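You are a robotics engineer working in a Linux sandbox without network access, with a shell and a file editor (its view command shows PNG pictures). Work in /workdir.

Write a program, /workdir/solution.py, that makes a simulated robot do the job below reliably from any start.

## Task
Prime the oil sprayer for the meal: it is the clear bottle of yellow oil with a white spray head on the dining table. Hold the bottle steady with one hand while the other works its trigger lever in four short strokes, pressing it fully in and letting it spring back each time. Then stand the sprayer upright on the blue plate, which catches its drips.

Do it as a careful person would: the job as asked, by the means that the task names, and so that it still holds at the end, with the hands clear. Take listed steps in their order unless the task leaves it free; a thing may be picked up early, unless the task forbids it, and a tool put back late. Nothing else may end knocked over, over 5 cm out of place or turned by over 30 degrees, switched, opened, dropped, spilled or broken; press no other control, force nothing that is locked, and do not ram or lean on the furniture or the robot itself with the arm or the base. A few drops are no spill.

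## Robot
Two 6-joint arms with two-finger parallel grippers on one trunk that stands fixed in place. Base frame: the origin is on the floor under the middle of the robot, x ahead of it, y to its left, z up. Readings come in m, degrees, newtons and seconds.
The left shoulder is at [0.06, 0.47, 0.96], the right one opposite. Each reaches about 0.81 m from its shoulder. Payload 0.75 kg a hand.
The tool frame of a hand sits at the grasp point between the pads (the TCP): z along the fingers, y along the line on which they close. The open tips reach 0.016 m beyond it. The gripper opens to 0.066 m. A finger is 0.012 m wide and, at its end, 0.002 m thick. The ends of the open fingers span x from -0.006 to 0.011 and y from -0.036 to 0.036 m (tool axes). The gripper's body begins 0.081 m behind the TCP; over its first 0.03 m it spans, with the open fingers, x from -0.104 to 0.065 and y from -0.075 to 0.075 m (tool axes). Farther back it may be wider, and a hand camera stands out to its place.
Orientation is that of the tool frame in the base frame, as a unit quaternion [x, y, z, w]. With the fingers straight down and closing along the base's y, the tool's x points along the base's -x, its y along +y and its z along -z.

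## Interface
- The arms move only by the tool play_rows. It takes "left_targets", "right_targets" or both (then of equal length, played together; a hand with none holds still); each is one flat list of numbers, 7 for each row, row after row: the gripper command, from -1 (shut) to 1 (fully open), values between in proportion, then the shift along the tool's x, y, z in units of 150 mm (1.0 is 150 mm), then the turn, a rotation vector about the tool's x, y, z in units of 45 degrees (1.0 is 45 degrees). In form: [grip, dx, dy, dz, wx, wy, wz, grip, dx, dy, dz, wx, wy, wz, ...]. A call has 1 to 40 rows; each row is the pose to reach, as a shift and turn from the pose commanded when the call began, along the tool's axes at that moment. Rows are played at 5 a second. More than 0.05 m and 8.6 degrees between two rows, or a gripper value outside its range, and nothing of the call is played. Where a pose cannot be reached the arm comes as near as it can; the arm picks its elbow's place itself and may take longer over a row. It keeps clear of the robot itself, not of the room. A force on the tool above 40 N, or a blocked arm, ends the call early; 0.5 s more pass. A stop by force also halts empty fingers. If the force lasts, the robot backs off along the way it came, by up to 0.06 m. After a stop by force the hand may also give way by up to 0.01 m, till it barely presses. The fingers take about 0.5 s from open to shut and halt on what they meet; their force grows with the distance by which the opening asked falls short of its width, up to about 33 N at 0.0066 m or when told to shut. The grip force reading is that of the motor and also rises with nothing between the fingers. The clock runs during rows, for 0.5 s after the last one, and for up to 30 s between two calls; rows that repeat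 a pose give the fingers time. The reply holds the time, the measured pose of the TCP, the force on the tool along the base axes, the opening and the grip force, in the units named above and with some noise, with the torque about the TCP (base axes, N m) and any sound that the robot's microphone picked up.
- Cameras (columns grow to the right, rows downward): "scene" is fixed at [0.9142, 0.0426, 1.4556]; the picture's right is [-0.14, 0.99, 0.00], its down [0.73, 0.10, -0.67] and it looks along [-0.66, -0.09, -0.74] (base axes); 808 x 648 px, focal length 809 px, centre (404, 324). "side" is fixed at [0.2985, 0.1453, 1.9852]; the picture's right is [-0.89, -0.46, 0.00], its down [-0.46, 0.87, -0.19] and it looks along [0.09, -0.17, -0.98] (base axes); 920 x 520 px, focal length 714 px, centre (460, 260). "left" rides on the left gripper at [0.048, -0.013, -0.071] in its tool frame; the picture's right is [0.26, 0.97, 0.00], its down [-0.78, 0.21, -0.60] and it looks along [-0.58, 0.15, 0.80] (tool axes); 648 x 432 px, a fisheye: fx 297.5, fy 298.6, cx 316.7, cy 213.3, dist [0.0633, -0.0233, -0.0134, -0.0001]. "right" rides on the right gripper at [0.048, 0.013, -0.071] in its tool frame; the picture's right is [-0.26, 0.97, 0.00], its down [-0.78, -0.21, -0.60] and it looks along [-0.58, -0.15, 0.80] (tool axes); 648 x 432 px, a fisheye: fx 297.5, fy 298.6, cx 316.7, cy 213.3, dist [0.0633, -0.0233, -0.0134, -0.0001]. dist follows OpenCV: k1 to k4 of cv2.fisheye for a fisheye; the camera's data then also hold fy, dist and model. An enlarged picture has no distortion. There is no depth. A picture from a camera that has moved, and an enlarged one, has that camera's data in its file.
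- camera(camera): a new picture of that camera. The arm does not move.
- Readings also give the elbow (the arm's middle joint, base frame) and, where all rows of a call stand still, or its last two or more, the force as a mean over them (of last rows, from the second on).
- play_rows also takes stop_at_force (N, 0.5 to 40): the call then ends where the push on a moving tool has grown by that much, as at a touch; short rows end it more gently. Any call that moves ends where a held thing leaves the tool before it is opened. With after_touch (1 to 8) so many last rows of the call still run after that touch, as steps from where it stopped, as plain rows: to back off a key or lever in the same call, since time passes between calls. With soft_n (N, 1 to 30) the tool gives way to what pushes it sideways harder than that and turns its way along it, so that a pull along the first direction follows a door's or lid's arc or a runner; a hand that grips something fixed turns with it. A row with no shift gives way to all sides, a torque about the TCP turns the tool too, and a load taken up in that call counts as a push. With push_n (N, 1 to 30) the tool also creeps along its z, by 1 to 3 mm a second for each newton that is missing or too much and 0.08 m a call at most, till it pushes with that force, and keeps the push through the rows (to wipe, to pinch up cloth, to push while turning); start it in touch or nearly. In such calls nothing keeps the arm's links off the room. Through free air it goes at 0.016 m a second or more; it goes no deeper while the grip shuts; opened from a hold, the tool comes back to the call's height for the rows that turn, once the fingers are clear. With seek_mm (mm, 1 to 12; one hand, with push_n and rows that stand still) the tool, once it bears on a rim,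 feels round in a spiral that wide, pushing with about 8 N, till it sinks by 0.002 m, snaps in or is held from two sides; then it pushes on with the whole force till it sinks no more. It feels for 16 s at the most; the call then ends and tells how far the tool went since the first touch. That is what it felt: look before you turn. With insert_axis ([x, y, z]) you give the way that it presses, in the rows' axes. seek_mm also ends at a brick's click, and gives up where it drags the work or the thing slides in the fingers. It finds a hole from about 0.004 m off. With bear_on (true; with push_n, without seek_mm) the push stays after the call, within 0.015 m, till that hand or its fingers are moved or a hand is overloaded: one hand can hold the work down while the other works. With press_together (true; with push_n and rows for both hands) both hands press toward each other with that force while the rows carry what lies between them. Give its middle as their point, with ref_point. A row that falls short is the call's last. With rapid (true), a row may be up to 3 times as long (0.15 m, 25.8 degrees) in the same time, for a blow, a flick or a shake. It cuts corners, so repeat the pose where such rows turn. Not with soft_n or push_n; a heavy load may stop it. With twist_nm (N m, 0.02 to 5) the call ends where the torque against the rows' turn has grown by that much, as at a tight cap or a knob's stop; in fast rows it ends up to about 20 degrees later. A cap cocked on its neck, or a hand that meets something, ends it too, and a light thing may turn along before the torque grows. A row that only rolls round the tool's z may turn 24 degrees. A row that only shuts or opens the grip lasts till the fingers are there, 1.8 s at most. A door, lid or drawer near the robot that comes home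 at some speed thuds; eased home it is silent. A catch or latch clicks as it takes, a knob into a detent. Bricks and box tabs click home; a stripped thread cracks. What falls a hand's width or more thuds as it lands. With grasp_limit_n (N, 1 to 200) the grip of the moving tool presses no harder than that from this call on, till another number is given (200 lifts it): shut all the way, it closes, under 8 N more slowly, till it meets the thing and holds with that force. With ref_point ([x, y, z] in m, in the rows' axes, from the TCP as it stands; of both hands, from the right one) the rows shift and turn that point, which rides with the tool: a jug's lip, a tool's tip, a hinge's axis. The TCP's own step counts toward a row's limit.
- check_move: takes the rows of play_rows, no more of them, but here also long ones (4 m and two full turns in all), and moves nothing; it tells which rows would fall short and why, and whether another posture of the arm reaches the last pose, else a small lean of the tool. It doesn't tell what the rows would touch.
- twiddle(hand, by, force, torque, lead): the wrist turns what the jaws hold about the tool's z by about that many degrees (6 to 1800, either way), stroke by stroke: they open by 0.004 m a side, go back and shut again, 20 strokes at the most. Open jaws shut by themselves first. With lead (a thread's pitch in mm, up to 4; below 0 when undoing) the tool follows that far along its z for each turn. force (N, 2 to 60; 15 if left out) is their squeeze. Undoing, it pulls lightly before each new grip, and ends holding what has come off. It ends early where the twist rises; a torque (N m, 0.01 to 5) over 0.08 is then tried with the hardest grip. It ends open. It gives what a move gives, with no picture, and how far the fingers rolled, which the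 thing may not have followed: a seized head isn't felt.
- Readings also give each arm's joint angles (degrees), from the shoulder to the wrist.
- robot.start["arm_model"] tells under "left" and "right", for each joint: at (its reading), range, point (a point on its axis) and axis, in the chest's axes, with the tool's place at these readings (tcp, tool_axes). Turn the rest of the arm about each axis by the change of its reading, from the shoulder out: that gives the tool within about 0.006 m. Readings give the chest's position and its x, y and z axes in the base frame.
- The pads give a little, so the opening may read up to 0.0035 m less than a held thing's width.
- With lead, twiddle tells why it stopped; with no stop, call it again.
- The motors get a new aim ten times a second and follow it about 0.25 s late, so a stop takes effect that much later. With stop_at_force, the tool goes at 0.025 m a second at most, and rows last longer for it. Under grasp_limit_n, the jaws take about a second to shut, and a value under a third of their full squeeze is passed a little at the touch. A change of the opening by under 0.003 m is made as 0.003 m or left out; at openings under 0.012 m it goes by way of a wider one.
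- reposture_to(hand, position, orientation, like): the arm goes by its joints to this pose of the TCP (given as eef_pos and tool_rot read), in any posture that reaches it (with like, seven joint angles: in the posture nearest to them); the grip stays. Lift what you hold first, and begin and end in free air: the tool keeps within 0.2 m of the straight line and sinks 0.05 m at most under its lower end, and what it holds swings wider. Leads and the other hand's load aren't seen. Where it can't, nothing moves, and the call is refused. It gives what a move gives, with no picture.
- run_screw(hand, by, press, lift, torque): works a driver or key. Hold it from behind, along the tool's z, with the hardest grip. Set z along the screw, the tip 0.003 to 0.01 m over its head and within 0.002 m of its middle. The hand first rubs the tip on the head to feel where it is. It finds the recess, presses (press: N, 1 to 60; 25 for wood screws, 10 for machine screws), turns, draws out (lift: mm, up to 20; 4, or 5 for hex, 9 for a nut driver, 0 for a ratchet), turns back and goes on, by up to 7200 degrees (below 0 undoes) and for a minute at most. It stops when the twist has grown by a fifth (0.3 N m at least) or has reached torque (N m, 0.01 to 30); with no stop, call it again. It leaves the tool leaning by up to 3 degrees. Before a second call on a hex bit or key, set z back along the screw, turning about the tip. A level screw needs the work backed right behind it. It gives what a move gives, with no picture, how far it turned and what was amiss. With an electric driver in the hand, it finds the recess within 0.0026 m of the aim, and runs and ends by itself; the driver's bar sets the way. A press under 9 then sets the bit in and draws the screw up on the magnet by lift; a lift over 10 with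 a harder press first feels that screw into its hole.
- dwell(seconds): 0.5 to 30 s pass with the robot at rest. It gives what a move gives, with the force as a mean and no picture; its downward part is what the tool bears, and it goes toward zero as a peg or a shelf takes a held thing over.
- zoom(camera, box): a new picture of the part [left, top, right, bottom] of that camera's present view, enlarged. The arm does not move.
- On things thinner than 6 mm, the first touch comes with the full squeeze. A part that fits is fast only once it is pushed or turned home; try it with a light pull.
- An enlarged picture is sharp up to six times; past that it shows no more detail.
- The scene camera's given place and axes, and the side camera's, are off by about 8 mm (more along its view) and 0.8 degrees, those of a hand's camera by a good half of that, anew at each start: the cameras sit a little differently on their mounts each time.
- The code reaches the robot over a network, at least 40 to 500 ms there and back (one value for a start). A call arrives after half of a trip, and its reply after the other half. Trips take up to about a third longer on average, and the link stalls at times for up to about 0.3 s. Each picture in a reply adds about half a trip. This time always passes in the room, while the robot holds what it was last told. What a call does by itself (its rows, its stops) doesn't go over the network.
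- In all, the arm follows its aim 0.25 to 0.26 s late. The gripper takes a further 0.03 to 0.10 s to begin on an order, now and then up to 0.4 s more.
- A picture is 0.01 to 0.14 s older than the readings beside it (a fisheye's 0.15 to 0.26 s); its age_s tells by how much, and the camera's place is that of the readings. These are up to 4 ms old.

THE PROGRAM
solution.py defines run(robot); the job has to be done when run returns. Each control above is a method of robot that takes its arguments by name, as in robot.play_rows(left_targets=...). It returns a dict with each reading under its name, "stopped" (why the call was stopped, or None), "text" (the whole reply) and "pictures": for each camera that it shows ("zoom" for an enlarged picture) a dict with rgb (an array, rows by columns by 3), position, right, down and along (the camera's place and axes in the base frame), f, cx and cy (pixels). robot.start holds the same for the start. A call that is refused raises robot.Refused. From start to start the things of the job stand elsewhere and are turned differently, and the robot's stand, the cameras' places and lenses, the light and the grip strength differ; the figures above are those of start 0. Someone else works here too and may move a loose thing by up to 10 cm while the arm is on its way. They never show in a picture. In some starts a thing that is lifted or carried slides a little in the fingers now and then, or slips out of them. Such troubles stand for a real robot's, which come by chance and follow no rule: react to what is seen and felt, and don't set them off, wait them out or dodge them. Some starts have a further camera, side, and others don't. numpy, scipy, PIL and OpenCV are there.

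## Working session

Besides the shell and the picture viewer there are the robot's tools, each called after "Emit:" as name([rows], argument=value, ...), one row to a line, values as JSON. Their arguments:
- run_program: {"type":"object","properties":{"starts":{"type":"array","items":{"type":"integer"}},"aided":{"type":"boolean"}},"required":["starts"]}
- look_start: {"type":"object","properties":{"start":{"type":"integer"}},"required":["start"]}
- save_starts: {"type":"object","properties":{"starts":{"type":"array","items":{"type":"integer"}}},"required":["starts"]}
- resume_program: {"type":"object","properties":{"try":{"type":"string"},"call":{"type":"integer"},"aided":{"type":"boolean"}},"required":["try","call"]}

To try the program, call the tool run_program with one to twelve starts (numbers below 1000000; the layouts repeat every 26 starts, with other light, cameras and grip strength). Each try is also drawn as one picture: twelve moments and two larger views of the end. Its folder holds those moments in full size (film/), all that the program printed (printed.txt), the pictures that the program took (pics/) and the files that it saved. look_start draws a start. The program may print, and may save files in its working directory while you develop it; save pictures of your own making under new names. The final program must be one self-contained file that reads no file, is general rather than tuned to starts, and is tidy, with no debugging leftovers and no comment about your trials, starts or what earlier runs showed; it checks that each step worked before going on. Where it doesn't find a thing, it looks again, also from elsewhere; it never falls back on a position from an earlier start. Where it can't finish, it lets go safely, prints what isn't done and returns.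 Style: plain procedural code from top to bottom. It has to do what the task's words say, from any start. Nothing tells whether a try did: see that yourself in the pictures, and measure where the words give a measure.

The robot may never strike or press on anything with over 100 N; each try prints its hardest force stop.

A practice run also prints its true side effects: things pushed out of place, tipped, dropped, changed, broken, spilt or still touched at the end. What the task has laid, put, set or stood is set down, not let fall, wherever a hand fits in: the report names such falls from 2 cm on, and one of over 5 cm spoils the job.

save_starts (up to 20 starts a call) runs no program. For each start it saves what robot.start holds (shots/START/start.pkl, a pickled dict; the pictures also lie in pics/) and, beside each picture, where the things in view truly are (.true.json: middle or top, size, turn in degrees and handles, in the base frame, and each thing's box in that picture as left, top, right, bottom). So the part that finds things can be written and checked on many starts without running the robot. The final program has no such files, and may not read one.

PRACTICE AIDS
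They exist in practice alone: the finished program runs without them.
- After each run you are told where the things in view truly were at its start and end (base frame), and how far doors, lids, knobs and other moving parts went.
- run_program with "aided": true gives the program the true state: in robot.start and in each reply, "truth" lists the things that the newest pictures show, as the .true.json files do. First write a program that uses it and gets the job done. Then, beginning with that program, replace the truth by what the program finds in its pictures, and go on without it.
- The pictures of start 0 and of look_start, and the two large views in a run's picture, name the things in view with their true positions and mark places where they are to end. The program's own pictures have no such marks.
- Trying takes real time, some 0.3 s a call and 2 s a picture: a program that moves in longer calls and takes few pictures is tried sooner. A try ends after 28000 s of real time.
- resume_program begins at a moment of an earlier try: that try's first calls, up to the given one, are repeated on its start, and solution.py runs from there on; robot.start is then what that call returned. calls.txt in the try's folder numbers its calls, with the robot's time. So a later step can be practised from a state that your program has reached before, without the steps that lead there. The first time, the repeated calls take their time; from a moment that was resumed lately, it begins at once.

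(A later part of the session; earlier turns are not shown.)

```bash
cd /workdir; cat src/40_job.py
```

```text
# ---------------------------------------------------------------- surveying the table

def look(job, camera):
    view = make_view(call(job, "camera", camera=camera)["pictures"][camera], job.gains[camera])
    if camera not in SIDE:
        return view
    return mounted(view, job.mounts[camera], *pose_of(job, camera), job.readings[camera + "_opening"])


def park(job, hand, lookout):
    joints = lookout * MIRROR[hand]
    if np.linalg.norm(pose_error(job, hand, forward(hand, joints))) > 0.05:
        travel(job, hand, joints)


def slide_to_level(view, foot, level):
    """Where a bottle's foot is, given its height: one picture tells little of its distance."""
    ray = foot - view["eye"]
    return foot + ray * (level - foot[2]) / ray[2]


def survey(job):
    """Find the sprayer, its nozzle, the plate and the obstacles, looking from more places if need be.

    A hand's camera is centimetres off from afar, so all views are shifted to agree on the sprayer's place,
    with the scene camera if it sees it. Returns None if the sprayer or the plate is not in sight.
    """
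    free = [hand for hand in ("right", "left") if hand != job.holder]
    level = held_foot(job)[2] if job.holder else TABLE
    sightings = []
    for lookout in LOOKOUTS:
        for hand in free:
            park(job, hand, lookout)
        for camera in ("scene", *free):
            view = look(job, camera)
            fit = search_sprayer(view, level, 2 + 5 * (camera in SIDE) + 3 * bool(job.holder))
            if fit and not (job.holder and np.linalg.norm(fit["foot"] - held_foot(job)) > 0.12):
                sightings.append(SimpleNamespace(view=view, fit=fit, fixed=camera == "scene",
                                                 foot=slide_to_level(view, fit["foot"], level)))
        if not sightings:
            continue
        clearest = max(sightings, key=lambda seen: merit(seen.fit))
        agreeing = [seen for seen in sightings if np.linalg.norm(seen.foot - clearest.foot) < 0.11]
        agreeing.sort(key=lambda seen: (seen.fixed, merit(seen.fit)), reverse=True)
        views = [dict(seen.view, eye=seen.view["eye"] + agreeing[0].foot - seen.foot) for seen in agreeing]
        plate = next((middle for middle, score in map(search_plate, views) if score > 0.45), None)
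        scores = sum(nozzle_scores(seen.view, seen.fit) for seen in agreeing)
        nozzle = NOZZLE_ANGLES[scores.argmax()]
        lead = scores.max() - scores[np.abs(wrap(NOZZLE_ANGLES - nozzle)) > 30].max()
        sure = agreeing[0].fixed and (lead > 2 or job.strokes == STROKES)
        if plate is not None and (sure or job.holder or lookout is LOOKOUTS[-1]):
            foot = on_table(agreeing[0].foot)
            return SimpleNamespace(foot=foot, nozzle=nozzle, plate=plate, fixed=agreeing[0].fixed,
                                   home=job.scene.home if job.scene else foot, room=search_room(views, foot, plate),
                                   obstacles=np.concatenate([search_obstacles(view, foot) for view in views]))
    return None


# ---------------------------------------------------------------- holding the bottle

def on_table(point):
    return np.append(point[:2], TABLE)


def direction_of(job, hand):
    return azimuth(pose_of(job, hand)[1][:, 2])


def held_sprayer(job):
    """The pose of the held bottle by the holding arm's readings."""
    tcp, tool = pose_of(job, job.holder)
    return {"foot": tcp + tool @ job.held["foot"], "axes": tool @ job.held["axes"], "pressed": 0.0}


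def held_foot(job):
    """Where the held bottle's foot is in the survey's frame."""
    return held_sprayer(job)["foot"] - job.shift


def held_skew(job):
    """The angle from the holding hand's direction to the nozzle."""
    return wrap(azimuth(held_sprayer(job)["axes"][:, 0]) - direction_of(job, job.holder))


def remember_hold(job, sprayer):
    tcp, tool = pose_of(job, job.holder)
    job.held = {"foot": (sprayer["foot"] - tcp) @ tool, "axes": tool.T @ sprayer["axes"]}


def measure_hold(job, turned=False):
    """See how the bottle sits in the hand, its nozzle too if it may have turned; returns the view."""
    view = look(job, job.holder)
    sprayer = fit_sprayer(view, held_sprayer(job), (0.01, 0.01, 0.03), 14)
    if merit(sprayer) < NEAR_MERIT or job.readings[job.holder + "_opening"] < HEAD_RADIUS:
        raise Trouble("the bottle is not seen between the fingers")
    if turned:
        angle = NOZZLE_ANGLES[nozzle_scores(view, sprayer).argmax()]
        sprayer["axes"] = sprayer["axes"] @ turn("z", angle - azimuth(sprayer["axes"][:, 0]))
        sprayer = refine_sprayer(view, sprayer, ["oil", "head", "nozzle", "trigger"], (0.003, 1, 5, 0.01), [4, 3, 2])
    remember_hold(job, sprayer)
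    return view


def grip_is_firm(job):
    """Whether the bottle still sits where the fingers closed on it."""
    axis = job.held["axes"][:, 2]
    return (np.linalg.norm(job.held["foot"] + GRASP_HEIGHT * axis) < 0.012
            and axis @ aim(0, GRASP_PITCH)[2] > np.cos(np.radians(12))
            and abs(job.readings[job.holder + "_opening"] - HELD_OPENING) < 0.005)


def grasp(job, hand, direction):
    """Close a hand round the glass, steering by its own camera. The open fingers clear it by 3 mm."""
    sprayer = upright(job.scene.foot, job.scene.nozzle)
    descend(job, hand, backed_off(hold_pose(sprayer["foot"], direction), 0.02))
    standoff = LOOK_DISTANCE
    for _ in range(10):
        sprayer = fit_sprayer(look(job, hand), sprayer, 0.008 + 2.6 * standoff ** 2, 4 + 20 * standoff)
        if not (convincing(sprayer) if standoff == LOOK_DISTANCE else merit(sprayer) > NEAR_MERIT):
            raise Trouble("the sprayer is not where it was")
        if standoff == LOOK_DISTANCE:
            sprayer["foot"][2] = max(sprayer["foot"][2], TABLE - 0.01)
        lean = spin(np.cross(UP, sprayer["axes"][:, 2]))
        place, attitude = hold_pose(np.zeros(3), direction, standoff)
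        offset = pose_error(job, hand, (sprayer["foot"] + lean @ place, attitude))[0] @ attitude
        if standoff > 0.05 or (np.abs(offset) < [0.005, 0.0015 if standoff else 0.004, 0.005]).all():
            if not standoff:
                break
            standoff = next(nearer for nearer in (0.08, 0.033, 0.0) if nearer < standoff)
        place, attitude = hold_pose(np.zeros(3), direction, standoff)
        goal = sprayer["foot"] + lean @ place, lean @ attitude
        drive(job, hand, goal, 0.04 + standoff / 2)
        move(job, hand, goal, 0.04, 0.004)
    else:
        raise Trouble("the fingers do not get round the bottle")
    set_grip(job, hand, -1)
    job.holder = hand
    job.shift = sprayer["foot"] - job.scene.foot
    job.plumb = sprayer["axes"][:, 2], direction
    remember_hold(job, sprayer)
    measure_hold(job, turned=True)
    if not grip_is_firm(job):
        raise Trouble("the bottle sits badly between the fingers")


def carry_pose(job, foot, direction):
    """The tool pose that has the held bottle upright, with its foot at a place of the survey's frame.

    What stood upright at the grasp leans a little by the arm's readings; part of that error turns with the hand.
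    """
    attitude, (plumb, grasped) = aim(direction, GRASP_PITCH), job.plumb
    plumb = unit(plumb + turn("z", direction - grasped) @ plumb)
    attitude = spin(np.cross(attitude @ job.held["axes"][:, 2], plumb)) @ attitude
    return foot + job.shift - attitude @ job.held["foot"], attitude


def can_stand(job, shift=0):
    """Whether there is level ground under the held bottle, or so far beside it, and not the rim of the plate."""
    return not 0.035 < np.linalg.norm(on_table(held_foot(job) + shift) - job.scene.plate) < PLATE_RADIUS + 0.04


def draw_in(job):
    """Slide a bottle that stands too far out to be lifted a little way toward the shoulder."""
    hand = job.holder
    for _ in range(4):
        inward = -0.015 * heading(joints_of(job, hand)[0])
        if not (overburdened(job, hand) and can_stand(job, inward) and grip_is_firm(job)):
            return
        tcp, tool = pose_of(job, hand)
        drive(job, hand, (tcp + inward + 0.002 * UP, tool), 0.03)
        measure_hold(job)


def carry(job, foot, direction):
    """Lift the bottle and take it over a spot in short legs, checking the hold after each."""
    hand = job.holder
    start, facing = on_table(held_foot(job)), direction_of(job, hand)
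    legs = int(np.ceil(max(np.linalg.norm(foot - start) / LEG, abs(direction - facing) / 30, 1)))
    for part in np.linspace(0, 1, legs + 1):
        for _ in range(3):
            waypoint = start + part * (foot - start) + HOVER * UP
            move(job, hand, carry_pose(job, waypoint, facing + part * (direction - facing)), 0.06, 0.005)
            measure_hold(job)
            if not grip_is_firm(job) and can_stand(job):
                raise Trouble("the bottle has slid in the fingers")
            if held_foot(job)[2] > TABLE + HOVER - 0.01:
                break
        else:
            raise Trouble("the bottle does not stay up")


def bring(job, choose, tolerance):
    """Carry the bottle to the place that choose names, until a look shows it there and the plate where it was."""
    for _ in range(4):
        cost, foot, direction = choose()
        if not np.isfinite(cost):
            raise Trouble("the holding hand does not reach the place where the bottle has to go")
        carry(job, foot, direction)
        seen = survey(job)
        if not seen:
            return
        plate = seen.plate if seen.fixed else job.scene.plate
        reached = plate + seen.foot - seen.plate
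        error = np.linalg.norm(reached - foot) + np.linalg.norm(plate - job.scene.plate)
        job.shift = job.shift + on_table(held_foot(job)) - reached
        job.scene.plate = plate
        if error < tolerance:
            return


def bring_over_plate(job):
    bring(job, lambda: choose_placing(job.scene, job.holder, direction_of(job, job.holder)), 0.015)


def straighten(job):
    """Turn the hand so that a bottle that has tipped between the pads hangs upright again."""
    hand = job.holder
    for _ in range(3):
        measure_hold(job)
        foot = held_foot(job)
        goal = carry_pose(job, np.append(foot[:2], max(foot[2], TABLE + 0.02)), direction_of(job, hand))
        if np.linalg.norm(pose_error(job, hand, goal)[1]) < np.radians(4):
            return
        move(job, hand, goal, 0.04, 0.005)


def set_down(job):
    """Lower the bottle in short steps until something bears it, take the pressure off again and open the hand."""
    hand = job.holder
    goal, tool = pose_of(job, hand)
    for _ in range(18):
        before, goal = pose_of(job, hand)[0][2], goal - 0.01 * UP
        drive(job, hand, (goal, tool), 0.02)
        height = pose_of(job, hand)[0][2]
        if (before - height < 0.003 and height - goal[2] > 0.017) or job.readings[hand + "_opening"] < HEAD_RADIUS:
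            break
    else:
        raise Trouble("the bottle finds nothing to stand on")
    job.holder = None
    travel(job, hand, joints_of(job, hand))
    set_grip(job, hand, 1)


def withdraw(job, hand):
    """Draw an empty hand back along its fingers, raise it clear of the table and open it."""
    tcp, tool = pose_of(job, hand)
    back = tcp - 0.09 * heading(direction_of(job, hand)), tool
    drive(job, hand, back, 0.05)
    travel(job, hand, raised(hand, back))
    job.low[hand] = False
    if job.grip[hand] < 1:
        set_grip(job, hand, 1)


def let_go(job):
    """Stand the bottle on level ground, if it is held, and take both hands away from the table."""
    holder = job.holder
    for hand in SIDE:
        if job.low[hand] and hand != holder:
            withdraw(job, hand)
    if not holder:
        return
    if not can_stand(job):
        with suppress(Trouble):
            bring_over_plate(job)
    if job.readings[holder + "_opening"] > HEAD_RADIUS:
        with suppress(Trouble):
            straighten(job)
        set_down(job)
    else:
        job.holder = None
        set_grip(job, holder, 1)
    withdraw(job, holder)


# ---------------------------------------------------------------- working the trigger

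def trigger_angle(job):
    """How far the trigger is pressed, in degrees, as the holding hand's camera sees it."""
    view = measure_hold(job)
    sprayer = refine_sprayer(view, held_sprayer(job), ["oil", "collar"], (0.003, 2, 1, 0.01), [6, 4, 3, 2])
    scores = {}
    for twist, angle in grid(span(6, 2), np.arange(-3, 24.0)):
        trial = dict(sprayer, axes=sprayer["axes"] @ turn("z", twist), pressed=angle)
        scores[twist, angle] = -0.02 * twist ** 2
        for name in ("nozzle", "trigger"):
            points, outward = placed_outline(view, trial, name)
            edges = edge_profiles(view, points, outward, 2, "lab")[2]
            scores[twist, angle] += (edges @ [0.1, 0.25, 0.3, 0.25, 0.1] - 0.3) @ in_sight(view, points)
    twist, angle = max(scores, key=scores.get)
    sprayer = dict(sprayer, axes=sprayer["axes"] @ turn("z", twist), pressed=angle)
    sprayer = refine_sprayer(view, sprayer, list(CUES), (0.001, 0.5, 2, 2), [2, 2, 2])
    remember_hold(job, sprayer)
    return sprayer["pressed"]


def approach_trigger(job, hand, skew):
    """Find the trigger with the free hand's camera and close its fingers; returns the pose to press from.

    Three looks on the way in are averaged, each by how clearly it shows the trigger.
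    The near ones tell its bearing much better than its distance.
    """
    sprayer = upright(held_foot(job), azimuth(held_sprayer(job)["axes"][:, 0]))
    descend(job, hand, backed_off(press_pose(sprayer, skew), -0.03))
    weights, clarities = np.zeros((3, 3)), []
    for near, standoff in enumerate((0.12, 0.08, 0.08)):
        view = look(job, hand)
        seen = fit_sprayer(view, sprayer, 0.025 if near else 0.06, 7)
        if merit(seen) < NEAR_MERIT:
            raise Trouble("the free hand does not see the held sprayer")
        seen = refine_sprayer(view, seen, list(CUES), (0.004, 3, 3, 0.01), [4, 3, 2, 2])
        clarities.append(seen["quality"].get("trigger", 0))
        sight = unit(trigger_tip(seen) - view["eye"])
        weight = (0.02 + clarities[-1] ** 2) * (np.eye(3) + 8 * bool(near) * (np.eye(3) - np.outer(sight, sight)))
        weights += weight
        sprayer["foot"] += np.linalg.solve(weights, weight @ (trigger_tip(seen) - trigger_tip(sprayer)))
        move(job, hand, press_pose(sprayer, skew, standoff), 0.08, 0.004)
    if max(clarities) < 0.4:
        raise Trouble("the free hand does not see the trigger")
    set_grip(job, hand, -1)
    return press_pose(sprayer, skew)


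def stroke(job, hand, side):
    """Press the trigger ever harder until it is seen at its stop or goes no farther, and let it spring back.

    The pressing hand swings about its wrist while both arms brace against the force.
    """
    holder, (tcp, tool) = job.holder, pose_of(job, hand)
    outward, axis = side * pose_of(job, holder)[1][:, 1], held_sprayer(job)["axes"][:, 2]
    joints = {name: joints_of(job, name) for name in SIDE}
    brace = {hand: push_lead(hand, joints[hand], -outward),
             holder: push_lead(holder, joints[holder], outward, trigger_tip(job.held))}
    now = rest = {name: joints[name] + job.lead[name] for name in SIDE}
    angle = 0
    try:
        while True:
            swung = spin(side * (0.022 + 0.0006 * job.push) / HAND * axis) @ tool
            aims = {name: rest[name] + job.push * brace[name] for name in SIDE}
            aims[hand] += inverse(hand, tcp + HAND * (swung - tool)[:, 2], swung) - joints[hand]
            stopped = play(job, {name: np.linspace(now[name], aims[name], 5) for name in SIDE})
            now = {name: joints_of(job, name) + job.lead[name] for name in SIDE} if stopped else aims
            before, angle = angle, trigger_angle(job)
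            last_try = stopped or job.push >= HARDEST_PUSH or not grip_is_firm(job)
            at_stop = max(angle, before) > TRIGGER_IN and (angle - before < 0.6 or last_try)
            if at_stop:
                job.fully_in = min(max(angle, before) - 0.6, job.fully_in)
            if at_stop or angle > job.fully_in:
                job.strokes += 1
                return
            if last_try or (angle < TRIGGER_OUT / 2 and job.push > 12):
                job.push = LIGHTEST_PUSH
                raise Trouble("the trigger does not go fully in")
            job.push = min(job.push + np.clip(0.03 * job.push * (20 - angle), 2, 4.5), HARDEST_PUSH)
    finally:
        play(job, {name: np.linspace(now[name], rest[name], 5) for name in SIDE})


def prime(job):
    """Work the trigger until the sprayer has had all its strokes."""
    hand, skew = OTHER[job.holder], held_skew(job)
    place, attitude = approach_trigger(job, hand, skew)
    place -= trigger_tip(held_sprayer(job))
    job.fully_in = TRIGGER_STOP
    while True:
        if trigger_angle(job) > TRIGGER_OUT:
            raise Trouble("the trigger has not sprung back")
        if job.strokes == STROKES:
            break
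        if not grip_is_firm(job):
            raise Trouble("the bottle has slid in the fingers")
        move(job, hand, (place + trigger_tip(held_sprayer(job)), attitude), 0.08, 0.003)
        stroke(job, hand, np.sign(skew))
    withdraw(job, hand)


# ---------------------------------------------------------------- the job

def begin(robot):
    job = SimpleNamespace(robot=robot, readings=robot.start, scene=None, holder=None,
                          strokes=0, push=LIGHTEST_PUSH, tried=[], fruitless=0,
                          grip=dict.fromkeys(SIDE, 1), low=dict.fromkeys(SIDE, False),
                          lead=dict.fromkeys(SIDE, np.zeros(6)), trim=dict.fromkeys(SIDE, np.zeros(6)))
    pictures = robot.start["pictures"]
    job.gains = {camera: colour_gains(pictures[camera]["rgb"]) for camera in ("scene", *SIDE)}
    job.mounts = {hand: calibrate_mount(make_view(pictures[hand], job.gains[hand]), *pose_of(job, hand),
                                        robot.start[hand + "_opening"]) for hand in SIDE}
    return job


def handle_sprayer(job):
    """Take the sprayer and finish the job with it, or else bring it where it stands handier for the next grasp."""
    plan = plan_grasp(job.scene, job.strokes == STROKES, job.tried)
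    job.tried.append((plan.hand, plan.grasp, job.scene.foot))
    job.fruitless += 1
    grasp(job, plan.hand, plan.grasp)
    job.fruitless = 0
    draw_in(job)
    if not plan.final:
        bring(job, lambda: (0, plan.foot, plan.direction), 0.02)
        return
    if job.strokes < STROKES:
        skew = held_skew(job)
        if abs(abs(skew) - 90) > GREATEST_SKEW:
            raise Trouble("the trigger does not point to the side of the holding hand")
        bring(job, lambda: choose_station(job.scene, plan.hand, skew), 0.025)
        prime(job)
    bring_over_plate(job)


def run(robot):
    job = begin(robot)
    for attempt in range(ATTEMPTS + 1):
        placed = False
        try:
            let_go(job)
            scene = survey(job) or survey(job)
            placed = scene is not None and np.linalg.norm(scene.foot - scene.plate) < 0.04
            if placed and job.strokes == STROKES:
                print("The sprayer is primed and stands on the blue plate.")
                return
            if not scene or attempt >= ATTEMPTS - 1 or job.fruitless == FRUITLESS_GRASPS:
                break
            job.scene = scene
            handle_sprayer(job)
        except (Trouble, robot.Refused) as trouble:
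            print(f"Starting again: {trouble}")
    if job.strokes < STROKES:
        print(f"Not done: {STROKES - job.strokes} of the {STROKES} strokes are missing.")
    if not placed:
        print("Not done: the sprayer is not seen standing on the blue plate.")
```

```bash
cd /workdir; cat dev/log.py; cat tools/build.sh tools/st.py tools/hv.py tools/ed.py; ls runs | tail -20; ls tools dev exp
```

```text
# ======== dev logging
import pickle, time as _time, traceback
np.set_printoptions(suppress=True,linewidth=200)
LOG=open('log.txt','w'); DATA=[]; TRUTH={}; STACK=[]
_print=print
def log(*a): LOG.write('  '*len(STACK)+' '.join(map(str,a))+'\n'); LOG.flush()
def print(*a): log('PRINT',*a); _print(*a)
def tr():
    o=TRUTH.get('oil sprayer')
    if not o: return ''
    a=np.radians(o['yaw']); return f"[true ({o['centre'][0]+0.004*np.cos(a):.3f},{o['centre'][1]+0.004*np.sin(a):.3f},{o['foot_top_z'][0]:.3f}) nz {wrap(o['yaw']+180):.0f} tilt {o.get('tilt')} trig {TRUTH.get('oil sprayer trigger',{}).get('now')}]"
_call=call; NCALL=[0]
def call(job,name,**k):
    r=_call(job,name,**k); NCALL[0]+=1
    TRUTH.update({t['name']:t for t in r.get('truth',[])})
    if r.get('stopped'): log('STOPPED',name,r['stopped'],'|',r.get('text','')[:300])
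    if name=='camera':
        pic=dict(r['pictures'][k['camera']]); cv2.imwrite(f'd{len(DATA):03d}.png',pic.pop('rgb')[:,:,::-1],[cv2.IMWRITE_PNG_COMPRESSION,1]); log(f'pic {len(DATA)}',k['camera']) if 0 else None
        DATA.append(dict(n=NCALL[0],tag='/'.join(STACK),cam=k['camera'],pic=pic,readings={a:b for a,b in job.readings.items() if a not in('pictures','arm_model')},truth=dict(TRUTH),held=getattr(job,'held',None),holder=getattr(job,'holder',None),gains=job.gains,mounts=job.mounts))
    else:
        t=r.get('text','')
        for l in t.split('\n'):
            if 'out of reach' in l: log('REACH',l)
        if 'sound' in t.lower() or 'microphone' in t.lower(): log('SOUND',[l for l in t.split('\n') if 'sound' in l.lower() or 'microphone' in l.lower()])
    return r
def _wrap(name,after=None):
    f=globals()[name]
    def g(*a,**k):
        log(f'>{name} #{NCALL[0]}',*[np.round(x,3) if isinstance(x,(np.ndarray,float)) else x for x in a if isinstance(x,(str,int,float,np.ndarray,np.integer))]); STACK.append(name)
        try: r=f(*a,**k)
        except Trouble as e: raise
        finally: STACK.pop()
        if after: log(f'<{name}',after(r,*a))
        return r
    globals()[name]=g
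def _after(name,after):
    f=globals()[name]
    def g(*a,**k):
        r=f(*a,**k); log(name,after(r,*a,**k)); return r
    globals()[name]=g
def ps(p): return f'[{len(DATA)-1}] None' if p is None else f"[{len(DATA)-1}] foot {np.round(p['foot'],4)} lean {np.round(np.degrees(p['axes'][:2,2]),1)} nz {azimuth(p['axes'][:,0]):.1f} q {([round(float(v),2) for v in p.get('quality',{}).values()])}"
def hs(job,h): return f"{h[0]} {np.round(job.readings[h+'_eef_pos'],3)} F{np.round(job.readings[h+'_force']).astype(int)} o{job.readings[h+'_opening']}"
def inh(job): 
    a=job.held['axes']; return f"grip point in tool {np.round((job.held['foot']+GRASP_HEIGHT*a[:,2])*1e3,1)} axis {np.round(np.degrees(a[:,2]),1)} nozzle {np.degrees(np.arctan2(a[1,0],a[2,0])):.1f}"
_after('drive',lambda r,job,h,g,*a,**k:f"{hs(job,h)} err {np.round(-pose_error(job,h,g)[0]*1e3,1)} {np.round(-np.degrees(pose_error(job,h,g)[1]),1)} t{job.readings['t']} {tr()}")
_after('travel',lambda r,job,h,g,*a:f"{hs(job,h)} err {np.round(-pose_error(job,h,forward(h,g))[0]*1e3,1)} q{job.readings[h+'_joint angles']} t{job.readings['t']}")
_after('set_grip',lambda r,job,h,g:f"{hs(job,h)} {tr()}")
_after('search_sprayer',lambda r,*a:ps(r))
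_fit=fit_sprayer
def fit_sprayer(*a):
    r=_fit(*a); DATA[-1].setdefault('fits',[]).append(dict(start=a[1],args=a[2:],result=r))
    if 'survey' not in STACK and 'prime' not in STACK or 'approach_trigger' in STACK or merit(r)<2.1 and 'survey' not in STACK: log('fit',ps(r))
    return r
_after('search_plate',lambda r,*a:f"{np.round(r[0],3)} {r[1]:.2f} true {TRUTH.get('side plate',{}).get('centre')}")
_after('plan_grasp',lambda r,*a:str(r).replace('np.float64','').replace('np.int64',''))
_after('trigger_angle',lambda r,job:f"{r} {inh(job)} {tr()} [{len(DATA)-1}] push {job.push:.1f} F {[np.round(np.linalg.norm(job.readings[h+'_force'])) .item() for h in SIDE]} o{job.readings[job.holder+'_opening']} ")
_mh=measure_hold
def measure_hold(job,**k):
    r=_mh(job,**k)
    if 'prime' not in STACK: log('hold',inh(job),f"z{held_foot(job)[2]:.3f}",tr())
    return r
_dr=drive; JOINTS=[]
def drive(job,h,g,*a,**k):
    q0=joints_of(job,h); trim=job.trim[h].copy(); r=_dr(job,h,g,*a,**k)
    JOINTS.append(dict(hand=h,q0=q0,goal=inverse(h,*g),q=joints_of(job,h),trim=trim,holder=job.holder==h,tag='/'.join(STACK)))
    return r

_wrap('survey',lambda s,job:'None' if not s else f"foot {np.round(s.foot,3)} nz {s.nozzle} plate {np.round(s.plate,3)} obst {len(s.obstacles)} {tr()}")
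_wrap('grasp',lambda r,job,*a:f"{inh(job)} shift {np.round(job.shift,3)} {tr()}")
_wrap('approach_trigger',lambda r,*a:np.round(r[0],4))
for n in ('carry','prime','set_down','straighten','withdraw','stroke'): _wrap(n)
_run=run
def run(robot):
    TRUTH.update({t['name']:t for t in robot.start.get('truth',[])}); t0=_time.process_time()
    try: _run(robot)
    except Exception as e: log(traceback.format_exc()); _print('EXC',repr(e)[:200])
    log('END calls',NCALL[0],'cpu',round(_time.process_time()-t0,1),tr())
    pickle.dump(DATA,open('data.pkl','wb')); pickle.dump(JOINTS,open('joints.pkl','wb'))
_wrap('draw_in')
_ss=spare_shoulder
def spare_shoulder(job,h,g):
    r=_ss(job,h,g)
    if overburdened(job,h): log('burden',round(burden(h,pose_of(job,h)),3),'eased',np.round((r[0]-g[0])*1e3,1),'shoulder',joints_of(job,h)[1].round(1),'->',inverse(h,*r)[1].round(1))
    return r
#!/bin/bash
cd /workdir; cat src/*.py "$@" > solution.py; python3 -m py_compile solution.py && wc -l solution.py
# compact view of the strokes in a run's log
import sys,re
for r in sys.argv[1:]:
    print('==',r)
    for l in open(f'/workdir/runs/{r}/log.txt'):
        l=l.strip()
        if l.startswith('trigger_angle'):
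            m=re.match(r'trigger_angle (\S+) grip point in tool \[(.*?)\] axis \[(.*?)\] nozzle (\S+) \[true \(.*?,.*?,(.*?)\) nz \S+ tilt (\S+) trig (\S+)\] (.*)',l)
            if m: print(f"  true {m[7]:5s} seen {m[1]:6s} tilt {m[6]} z {m[5]} grip {m[2]} ax {' '.join(m[3].split()[1:])} nz {m[4]} {m[8]}")
            else: print('  ',l[:150])
        elif l.startswith(('TROUBLE','STOPPED','PRINT','REACH')): print('  ',l[:150])
# hv.py run:idx ... : pictures with the last fit that the program made in them (-r: refit with the present source)
import sys; sys.path.insert(0,'/workdir/tools')
from common import *
S=load_src(); ims=[]; np.set_printoptions(suppress=True); args=[a for a in sys.argv[1:] if a[0]!='-']
for a in args:
    r,i=a.split(':'); e=run_data('/workdir/runs/'+r)[int(i)]; v=view_of(S,e); f,nz=true_foot(e['truth'])
    F=max(e['fits'],key=lambda F:S.merit(F['result'])) if e.get('fits') else None
    p=S.upright(f,nz) if not F else S.fit_sprayer(v,F['start'],*F['args']) if '-r' in sys.argv else F['result']
    print(a,e['tag'],np.round(p['foot']-f,3),np.round(np.degrees(p['axes'][:2,2]),1),{k:round(float(x),2) for k,x in p.get('quality',{}).items()})
    if '-y' in sys.argv: v=dict(v,rgb=np.repeat(v['yellow'][...,None],3,2))
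    im=draw(S,v,p,('oil','head')); 
    if e['cam']=='scene':
        c=np.clip(S.project(v,f+[0,0,.1]).astype(int),[162,108],v['size']-[162,108]); im=cv2.resize(im[c[1]-108:c[1]+108,c[0]-162:c[0]+162],None,fx=2,fy=2)
    cv2.putText(im,a,(5,425),0,.5,(0,255,0),1); ims.append(im)
montage(ims,min(2 if len(ims)<5 else 3,len(ims)),'/tmp/a.png')
import re
def sub(f,a,b):
    f='/workdir/src/'+f; s=open(f).read(); assert s.count(a)==1,(f,a,s.count(a)); open(f,'w').write(s.replace(a,b))
def func(f,name,text):
    """replace a whole top-level function (text '' deletes it)"""
    f='/workdir/src/'+f; s=open(f).read(); m=re.search(r'^def '+name+r'\(.*?(?=^\S|\Z)(?<=\n)',s[:],re.S|re.M)
    i=s.index('\ndef '+name+'(')+1; j=re.search(r'\n\n\n(?=\S)|\Z',s[i:]).start()+i
    open(f,'w').write(s[:i]+text.strip('\n')+(s[j:] if j<len(s) else '\n') if text else s[:i]+s[j+3:])
027_start1
027_start12
027_start13
027_start2
027_start24
027_start3
028_start1
028_start12
028_start16
028_start19
028_start20
028_start23
029_start23
030_start23
031_start11
031_start15
031_start2
031_start21
031_start22
031_start5
dev:
collect.py
log.py
x1.py
x2.py
x3.py
x4.py
x5.py
x6.py
x7.py
x8.py

exp:
e1.py
e2.py
e3.py
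e4.py
lib.py
lib2.py
scenes.pkl
trig_eval.py
trig_var.py

tools:
build.sh
common.py
ed.py
hv.py
lg.sh
mk_set.py
mont.py
refit.py
show.py
st.py
t_collar.py
t_edge0.py
t_edge1.py
t_fit.py
t_near.py
t_plan.py
t_rod.py
t_rod2.py
t_room.py
t_search.py
t_trig.py
tv.py
tz.py
```

```bash
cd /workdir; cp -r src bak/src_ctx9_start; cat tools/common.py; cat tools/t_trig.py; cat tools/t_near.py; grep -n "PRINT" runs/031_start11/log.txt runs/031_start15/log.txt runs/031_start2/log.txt
```

```text
import pickle,json,numpy as np,cv2,glob,os
def load_start(i):
    s=pickle.load(open(f'/workdir/shots/{i}/start.pkl','rb')); t={}
    for c in s['pictures']:
        for th in json.load(open(f'/workdir/shots/{i}/pics/000_{c}.true.json'))['things']: t[th['name']]=th
    return s,t
def load_pic(path):
    p=json.load(open(path[:-4]+'.json')); p={k:(np.array(v) if isinstance(v,list) else v) for k,v in p.items()}
    p['rgb']=cv2.imread(path)[:,:,::-1].copy(); return p
def proj(p,X):
    d=np.asarray(X,float)-p['position']; x,y,z=d@p['right'],d@p['down'],d@p['along']
    if p.get('model')=='fisheye':
        r=np.hypot(x,y)+1e-12; t=np.arctan2(r,z); k=p['dist']; td=t*(1+k[0]*t**2+k[1]*t**4+k[2]*t**6+k[3]*t**8)
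        return np.stack([p['cx']+p['f']*td*x/r,p['cy']+p['fy']*td*y/r],-1)
    z=np.maximum(z,1e-3)
    return np.stack([p['cx']+p['f']*x/z,p['cy']+p.get('fy',p['f'])*y/z],-1)
def montage(ims,cols,path):
    h,w=ims[0].shape[:2]; ims=[cv2.resize(i,(w,h)) if i.shape[:2]!=(h,w) else i for i in ims]
    while len(ims)%cols: ims.append(np.zeros_like(ims[0]))
    cv2.imwrite(path,np.vstack([np.hstack(ims[r:r+cols]) for r in range(0,len(ims),cols)]))
def wire(im,pic,O,taz,R=np.eye(3),col=(0,0,255),s=1):
    a=np.radians(taz); n=np.array([np.cos(a),np.sin(a),0]); m=np.array([-n[1],n[0],0]); th=np.linspace(0,2*np.pi,60)
    def dr(P): cv2.polylines(im,[np.round(((proj(pic,O+P@R.T)+0.5)*s-0.5)*8).astype(np.int32)],False,col,1,cv2.LINE_AA,3)
    for r,z in ((0.027,0.006),(0.027,0.095),(0.0225,0.135),(0.0235,0.172),(0.0235,0.232)): dr(np.stack([r*np.cos(th),r*np.sin(th),0*th+z],1))
    for seg in ([(0.031,0,0.22),(0.046,0,0.18),(0.051,0,0.166)],[(0,.009,.24),(.038,.009,.24),(.038,-.009,.24),(0,-.009,.24)]): dr(np.array([q[0]*n+q[1]*m+[0,0,q[2]] for q in seg]))
def load_src(*names):
    import types
    m=types.ModuleType('sol'); files=sorted(glob.glob('/workdir/src/*.py'))
    src=''.join(open(f).read() for f in files if not names or any(n in f for n in names)); open('/tmp/_sol.py','w').write(src); exec(compile(src,'/tmp/_sol.py','exec'),m.__dict__); return m
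def draw(S,view,pose,names=('oil','head','nozzle','trigger'),s=1,im=None):
    if im is None: im=cv2.resize((view['rgb'][:,:,::-1]*255).astype(np.uint8),None,fx=s,fy=s,interpolation=cv2.INTER_CUBIC)
    for n in names:
        P,_=S.placed_outline(view,pose,n)
        if len(P):
            for uv,ok in zip(S.project(view,P),S.in_sight(view,P)): cv2.circle(im,tuple(np.round(((uv+0.5)*s-0.5)*8).astype(int).tolist()),8,(0,0,255) if ok else (255,0,0),-1,cv2.LINE_AA,3)
    return im
def true_foot(t):
    o=t['oil sprayer']; a=np.radians(o['yaw']); return np.array([o['centre'][0]+0.004*np.cos(a),o['centre'][1]+0.004*np.sin(a),o['foot_top_z'][0]]),(o['yaw']+360)%360-180
def collected():
    out={}
    for f in sorted(glob.glob('/workdir/runs/00[89]_start*/data.pkl')):
        d=pickle.load(open(f,'rb'))
        if len(d)>5: out[int(f.split('start')[1].split('/')[0])]={(e['tag'],e['cam']):e for e in d}
    return dict(sorted(out.items()))
def views_of(S,d):
    """calibrated views for one collected start"""
    gains={c:S.colour_gains(d['start',c]['pic']['rgb']) for c in('left','right','scene')}; mounts={}; V={}
    def pose(e,h): r=e['readings']; return np.array(r[h+'_eef_pos']),S.Rotation.from_quat(r[h+'_tool_rot']).as_matrix(),r[h+'_opening']
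    for h in('left','right'): mounts[h]=S.calibrate_mount(S.make_view(d['start',h]['pic'],gains[h]),*pose(d['start',h],h))
    for (tag,c),e in d.items():
        v=S.make_view(e['pic'],gains[c]); V[tag,c]=v if c=='scene' else S.mounted(v,mounts[c],*pose(e,c))
    return V
def view_of(S,e):
    v=S.make_view(pic_of(e),e['gains'][e['cam']]); h=e['cam']
    if h=='scene': return v
    return S.mounted(v,e['mounts'][h],*pose_e(S,e,h),e['readings'][h+'_opening'])
def pose_e(S,e,h): r=e['readings']; return np.array(r[h+'_eef_pos']),S.Rotation.from_quat(r[h+'_tool_rot']).as_matrix()
def run_data(path):
    D=pickle.load(open(path+'/data.pkl','rb'))
    for i,e in enumerate(D):
        if isinstance(e,dict) and 'pic' in e and 'rgb' not in e['pic']: e['file']=f'{path}/d{i:03d}.png'
    return D
def pic_of(e): return dict(e['pic'],rgb=cv2.imread(e['file'])[:,:,::-1].copy()) if 'file' in e else e['pic']
# benchmark of the trigger reading on logged holder pictures
import sys; sys.path.insert(0,'/workdir/tools')
from common import *
from multiprocessing import Pool
from types import SimpleNamespace
S=load_src(); np.set_printoptions(suppress=True,linewidth=220,precision=1)
def groups(first):
    G=[]
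    for r in sorted(glob.glob('/workdir/runs/0*/data.pkl')):
        n=r.split('/')[-2]
        if int(n[:3])<first: continue
        D=run_data(r[:-9]); g=[]
        for i,e in enumerate(D+[{'tag':'','cam':1,'holder':2}]):
            if not isinstance(e,dict): break
            if e['tag'] in('prime','prime/stroke') and e['cam']==e['holder'] and 'oil sprayer trigger' in e['truth']: g.append((i,e))
            elif g: G.append((n,g)); g=[]
    return G
def run_group(a):
    n,g=a; job=SimpleNamespace(held=g[0][1]['held'],holder=g[0][1]['holder'],mounts=g[0][1]['mounts'],gains=g[0][1]['gains']); out=[]
    for i,e in g:
        job.readings=e['readings']; v=view_of(S,e); S.look=lambda job,c:v
        try: a=S.trigger_angle(job)
        except S.Trouble: a=np.nan
        out.append((i,e['truth']['oil sprayer trigger']['now'],a,dict(job.held)))
    return n,out
if __name__=='__main__':
    with Pool(2) as p: R=p.map(run_group,groups(int(sys.argv[1]) if len(sys.argv)>1 else 20))
    pickle.dump(R,open('/tmp/trig.pkl','wb'))
    for n,o in R: print(f'{n}:{o[0][0]}',' '.join(f'{t:.0f}({a-t:+.1f})' for i,t,a,h in o).replace('-0(','0('))
    A=np.array([(t,a) for n,o in R for i,t,a,h in o])
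    for name,m in(('rest',A[:,0]<1),('mid',(A[:,0]>1)&(A[:,0]<16)),('full',A[:,0]>=16)):
        d=A[m,1]-A[m,0]; print(name,m.sum(),'mean %.2f sd %.2f'%(np.nanmean(d),np.nanstd(d)),np.round(np.nanpercentile(d,[0,5,50,95,100]),2))
import sys; sys.path.insert(0,'/workdir/tools')
from common import *
from multiprocessing import Pool
S=load_src(); np.set_printoptions(suppress=True,linewidth=200,precision=1)
jobs=[]
for r in sorted(glob.glob('/workdir/runs/0*/data.pkl')):
    if int(r.split('/')[-2][:3])<int(sys.argv[1]): continue
    D=run_data(r[:-9]); grp=[]
    for i,e in enumerate(D+[{'tag':''}]):
        if not isinstance(e,dict): break
        if e['tag'].endswith('approach_trigger'): grp.append((i,e))
        elif grp: jobs.append((r.split('/')[-2],grp)); grp=[]
def one(j):
    name,grp=j; out=[]; f,nz=true_foot(grp[0][1]['truth']); p=S.upright(f,nz); ims=[]
    R=S.turn('z',nz); t0=S.trigger_tip(p); p=S.upright(f,nz)
    for k,(i,e) in enumerate(grp):
        v=view_of(S,e)
        q=S.fit_sprayer(v,p,*((.06,7) if k==0 else (.02,7)))
        q2=S.refine_sprayer(v,q,['oil','head','nozzle','trigger'],(0.004,3,3,0.01),[4,3,2,2])
        out.append(f"{(S.trigger_tip(q)-t0)@R*1e3}{(S.trigger_tip(q2)-t0)@R*1e3} m{S.merit(q):.1f} t{q2['quality'].get('trigger',0):.1f}")
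        if k==0: p=q2
        ims.append(draw(S,v,q2))
    return f"{name}:{grp[0][0]} "+' | '.join(out),ims
with Pool(2) as pool: R=pool.map(one,jobs)
for r in R: print(r[0])
pickle.dump(R,open('/tmp/near.pkl','wb'))
runs/031_start11/log.txt:109:PRINT Starting again: the free hand does not see the held sprayer
runs/031_start11/log.txt:140:PRINT Starting again: the sprayer is not where it was
runs/031_start11/log.txt:156:PRINT Starting again: the sprayer is not where it was
runs/031_start11/log.txt:172:PRINT Starting again: the sprayer is not where it was
runs/031_start11/log.txt:188:PRINT Starting again: the sprayer is not where it was
runs/031_start11/log.txt:199:PRINT Not done: 4 of the 4 strokes are missing.
runs/031_start15/log.txt:149:PRINT Starting again: the left hand does not get to its goal
runs/031_start15/log.txt:238:PRINT Starting again: the left hand does not get to its goal
runs/031_start15/log.txt:326:PRINT Starting again: the trigger has not sprung back
runs/031_start15/log.txt:338:PRINT Starting again: the left arm was stopped on its way: stopped (left hand): the force on the tool passed its limit at 40 N (the readings are from after the stop); the commanded pose is now the measured one
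runs/031_start15/log.txt:380:PRINT Starting again: the sprayer is not where it was
runs/031_start15/log.txt:407:PRINT Starting again: the sprayer is not where it was
runs/031_start15/log.txt:435:PRINT Starting again: the sprayer is not where it was
runs/031_start15/log.txt:462:PRINT Starting again: the sprayer is not where it was
runs/031_start15/log.txt:484:PRINT Not done: the sprayer is not seen standing on the blue plate.
runs/031_start2/log.txt:25:PRINT Starting again: the trigger does not point to the side of the holding hand
runs/031_start2/log.txt:94:PRINT Starting again: the free hand does not see the held sprayer
runs/031_start2/log.txt:293:PRINT The sprayer is primed and stands on the blue plate.
```

```bash
cd /workdir; grep -n -A22 ">approach_trigger" runs/031_start11/log.txt | cut -c1-230 | head -60;  grep -n -A20 ">approach_trigger" runs/031_start21/log.txt | cut -c1-230 | head -30
```

```text
103:  >approach_trigger #63 left -92.129
104-    travel l [0.533 0.171 1.161] F[-14   3  -4] o0.066 err [1.4 0.5 2.9] q[16.5, 12.1, 0.0, 83.8, -103.5, -51.8, 66.4] t119.5
105-    travel l [0.496 0.182 0.938] F[2 0 5] o0.066 err [1.4 1.1 0.8] q[16.4, 23.6, 0.0, 101.5, -103.4, -52.0, 66.5] t120.7
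106-    fit [30] foot [0.4357 0.0508 0.7623] lean [ 0.9 -4.1] nz 5.4 q [0.58, 0.47, 1.18]
107-    drive l [0.496 0.151 0.939] F[-4  2 -1] o0.066 err [-1.6 -0.2 -2.3] [ 0.2  0.4 -0.2] t124.9 [true (0.464,0.036,0.783) nz 9 tilt 1 trig -0.0]
108-    fit [31] foot [ 0.4452 -0.0061  0.7794] lean [-4.4  3.5] nz 5.5 q [0.0, 0.59, 0.53]
109-PRINT Starting again: the free hand does not see the held sprayer
110->withdraw #68 left
111-  drive l [0.479 0.239 0.939] F[ 0  0 -3] o0.066 err [ 0.1  0.1 -0.2] [-0.  -0.1  0.2] t128.9 [true (0.464,0.036,0.783) nz 9 tilt 1 trig -0.0]
112-  travel l [0.487 0.238 1.14 ] F[ 1 -2 -8] o0.066 err [ 0.2 -0.2  1.9] q[5.4, 8.9, 0.0, 101.8, -83.7, -73.1, 46.9] t130.3
113->straighten #70
114-  fit [32] foot [0.4806 0.0337 0.7795] lean [-0.4  1.9] nz 5.2 q [0.64, 0.57, 1.22]
115-  hold grip point in tool [ 4.8  0.3 -2.8] axis [-55.5  -0.1 -14.2] nozzle -92.2 z0.787 [true (0.464,0.036,0.783) nz 9 tilt 1 trig -0.0]
116->set_down #71
117-  drive r [0.48  0.042 0.886] F[14 10 -6] o0.0561 err [ 0.2 -0.   0.5] [-0.2 -0.1  0.1] t133.3 [true (0.464,0.036,0.774) nz 9 tilt 1 trig -0.0]
118-  drive r [0.479 0.042 0.874] F[-1 -1 -5] o0.0561 err [-0.4 -0.  -1.1] [0.1 0.  0.1] t135.3 [true (0.464,0.036,0.762) nz 9 tilt 1 trig -0.0]
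119-  drive r [0.481 0.042 0.866] F[-2 -3 -2] o0.0561 err [1.3 1.  1.2] [ 0.2 -0.3  0.2] t137.4 [true (0.466,0.037,0.755) nz 9 tilt 0 trig -0.0]
120-  drive r [0.481 0.044 0.866] F[2 0 2] o0.0561 err [ 1.8  2.  11.1] [ 0.9 -0.2 -0.1] t139.6 [true (0.466,0.038,0.755) nz 9 tilt 0 trig -0.0]
121-  drive r [0.483 0.044 0.866] F[-5 -6  7] o0.0561 err [ 3.5  2.2 20.9] [ 1.9 -0.2 -0.6] t142.4 [true (0.468,0.039,0.755) nz 9 tilt 0 trig -0.0]
122-  travel r [0.483 0.044 0.866] F[-8 -4  2] o0.0561 err [0.  0.2 0. ] q[35.8, 59.1, 0.0, 60.2, -89.1, -57.7, 63.5] t143.3
123-  set_grip r [0.483 0.044 0.866] F[-7 -5  1] o0.066 [true (0.468,0.039,0.755) nz 9 tilt 0 trig -0.0]
124->withdraw #78 right
125-  drive r [ 0.494 -0.046  0.863] F[ 7  4 -3] o0.066 err [ 0.2 -0.5 -3.1] [-0.3 -0.1 -0.1] t148.2 [true (0.468,0.039,0.755) nz 9 tilt 0 trig -0.0]
136:  >approach_trigger #82 left 93.255
137-    travel l [0.476 0.08  1.147] F[-16   6  -5] o0.0659 err [-0.4  0.2 -5.6] q[26.6, 17.4, 0.0, 76.5, -108.4, -58.6, 68.6] t155.8
138-    travel l [0.441 0.098 0.943] F[ 1 -3  3] o0.0659 err [ 1.4 -0.3  0.8] q[26.6, 27.4, 0.0, 93.8, -108.8, -58.9, 68.9] t157.1
139-    fit [42] foot [ 0.5013 -0.0362  0.8049] lean [-4.   4.5] nz -180.0 q [0.57, 0.73, 1.53]
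140-    drive l [0.421 0.09  0.98 ] F[ 0 -1 -2] o0.0659 err [-0.5  0.5 -1.6] [0.3 0.4 0.1] t161.9 [true (0.498,-0.024,0.792) nz 176 tilt 1 trig -0.0]
141-    fit [43] foot [ 0.5111 -0.0308  0.8088] lean [-5.3  3.4] nz -180.0 q [0.42, 0.61, 1.19]
142-    drive l [0.424 0.052 0.985] F[-6  2 -2] o0.0659 err [-0.9  0.2  1.1] [-0.1  0.  -0.2] t165.1 [true (0.498,-0.024,0.792) nz 176 tilt 1 trig -0.0]
143-    fit [44] foot [ 0.5081 -0.0376  0.8074] lean [-0.1  8.7] nz -180.0 q [0.55, 0.38, 0.89]
144-    drive l [0.428 0.053 0.985] F[ 1 -2 -2] o0.0659 err [ 1.3 -0.5  0.9] [-0.1 -0.1  0.2] t168.1 [true (0.498,-0.024,0.793) nz 176 tilt 1 trig -0.0]
145-    set_grip l [0.428 0.053 0.985] F[ 2 -2 -1] o0.0 [true (0.498,-0.024,0.793) nz 176 tilt 1 trig -0.0]
146-  <approach_trigger [ 0.4226 -0.0261  0.9838]
147-  trigger_angle 1.0 grip point in tool [0.7 0.2 0.7] axis [-55.4   0.4 -14.6] nozzle 93.8 [true (0.498,-0.024,0.793) nz 176 tilt 1 trig -0.0] [45] push 8.0 F [3.0, 5.0] o0.057 
148-  drive l [ 0.422 -0.027  0.983] F[-6  5  0] o0.0 err [-0.1  0.7 -0.9] [0.1 0.1 0. ] t174.1 [true (0.498,-0.024,0.793) nz 176 tilt 1 trig -0.0]
149-  >stroke #93 left 1.0
150-    trigger_angle 18.5 grip point in tool [ 0.7 -0.   0.4] axis [-55.4  -0.  -14.6] nozzle 94.4 [true (0.499,-0.024,0.795) nz 176 tilt 1 trig 17.6] [46] push 8.0 F [15.0, 8.0] o0.0573 
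151-    trigger_angle 19.25 grip point in tool [ 0.6 -0.   0.3] axis [-55.4  -0.3 -14.5] nozzle 94.8 [true (0.499,-0.024,0.795) nz 176 tilt 1 trig 18.3] [47] push 10.0 F [13.0, 15.0] o0.057 
152-    trigger_angle 20.0 grip point in tool [ 0.4 -0.1  0.2] axis [-55.5  -0.8 -14.3] nozzle 95.3 [true (0.499,-0.024,0.795) nz 176 tilt 1 trig 19.1] [48] push 12.0 F [14.0, 12.0] o0.0573 
153-    trigger_angle 21.0 grip point in tool [ 0.2 -0.2  0.1] axis [-55.5  -1.3 -14.2] nozzle 95.7 [true (0.499,-0.024,0.795) nz 176 tilt 2 trig 20.0] [49] push 14.0 F [19.0, 20.0] o0.0573 
154-  trigger_angle 2.5 grip point in tool [ 0.1 -0.1  0.2] axis [-55.5  -1.4 -14.3] nozzle 95.6 [true (0.498,-0.025,0.794) nz 177 tilt 0 trig -0.0] [50] push 14.0 F [10.0, 4.0] o0.0573 
155-  drive l [ 0.422 -0.03   0.986] F[ 8 -8 -1] o0.0 err [-1.3 -0.3  0.1] [ 0.2 -0.  -0.5] t189.8 [true (0.498,-0.025,0.795) nz 177 tilt 0 trig -0.0]
156-  >stroke #104 left 1.0
```

```bash
cd /workdir; python3 tools/hv.py 031_start11:30 031_start11:31 031_start21:42 031_start21:43 031_start21:44 031_start21:49
```

```text
031_start11:30 prime/approach_trigger [-0.028  0.014 -0.021] [ 0.9 -4.1] {'oil': 0.58, 'head': 0.47, 'match': 1.18}
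031_start11:31 prime/approach_trigger [-0.019 -0.042 -0.004] [-4.4  3.5] {'oil': 0.0, 'head': 0.59, 'match': 0.53}
031_start21:42 prime/approach_trigger [ 0.003 -0.012  0.013] [-4.   4.5] {'oil': 0.57, 'head': 0.73, 'match': 1.53}
031_start21:43 prime/approach_trigger [ 0.013 -0.006  0.017] [-5.3  3.4] {'oil': 0.42, 'head': 0.61, 'match': 1.19}
031_start21:44 prime/approach_trigger [ 0.01  -0.013  0.015] [-0.1  8.7] {'oil': 0.55, 'head': 0.38, 'match': 0.89}
031_start21:49 prime/stroke [-0.013  0.005  0.01 ] [ 0.1 -2.4] {'oil': 0.65, 'head': 0.75, 'match': 1.24}
```

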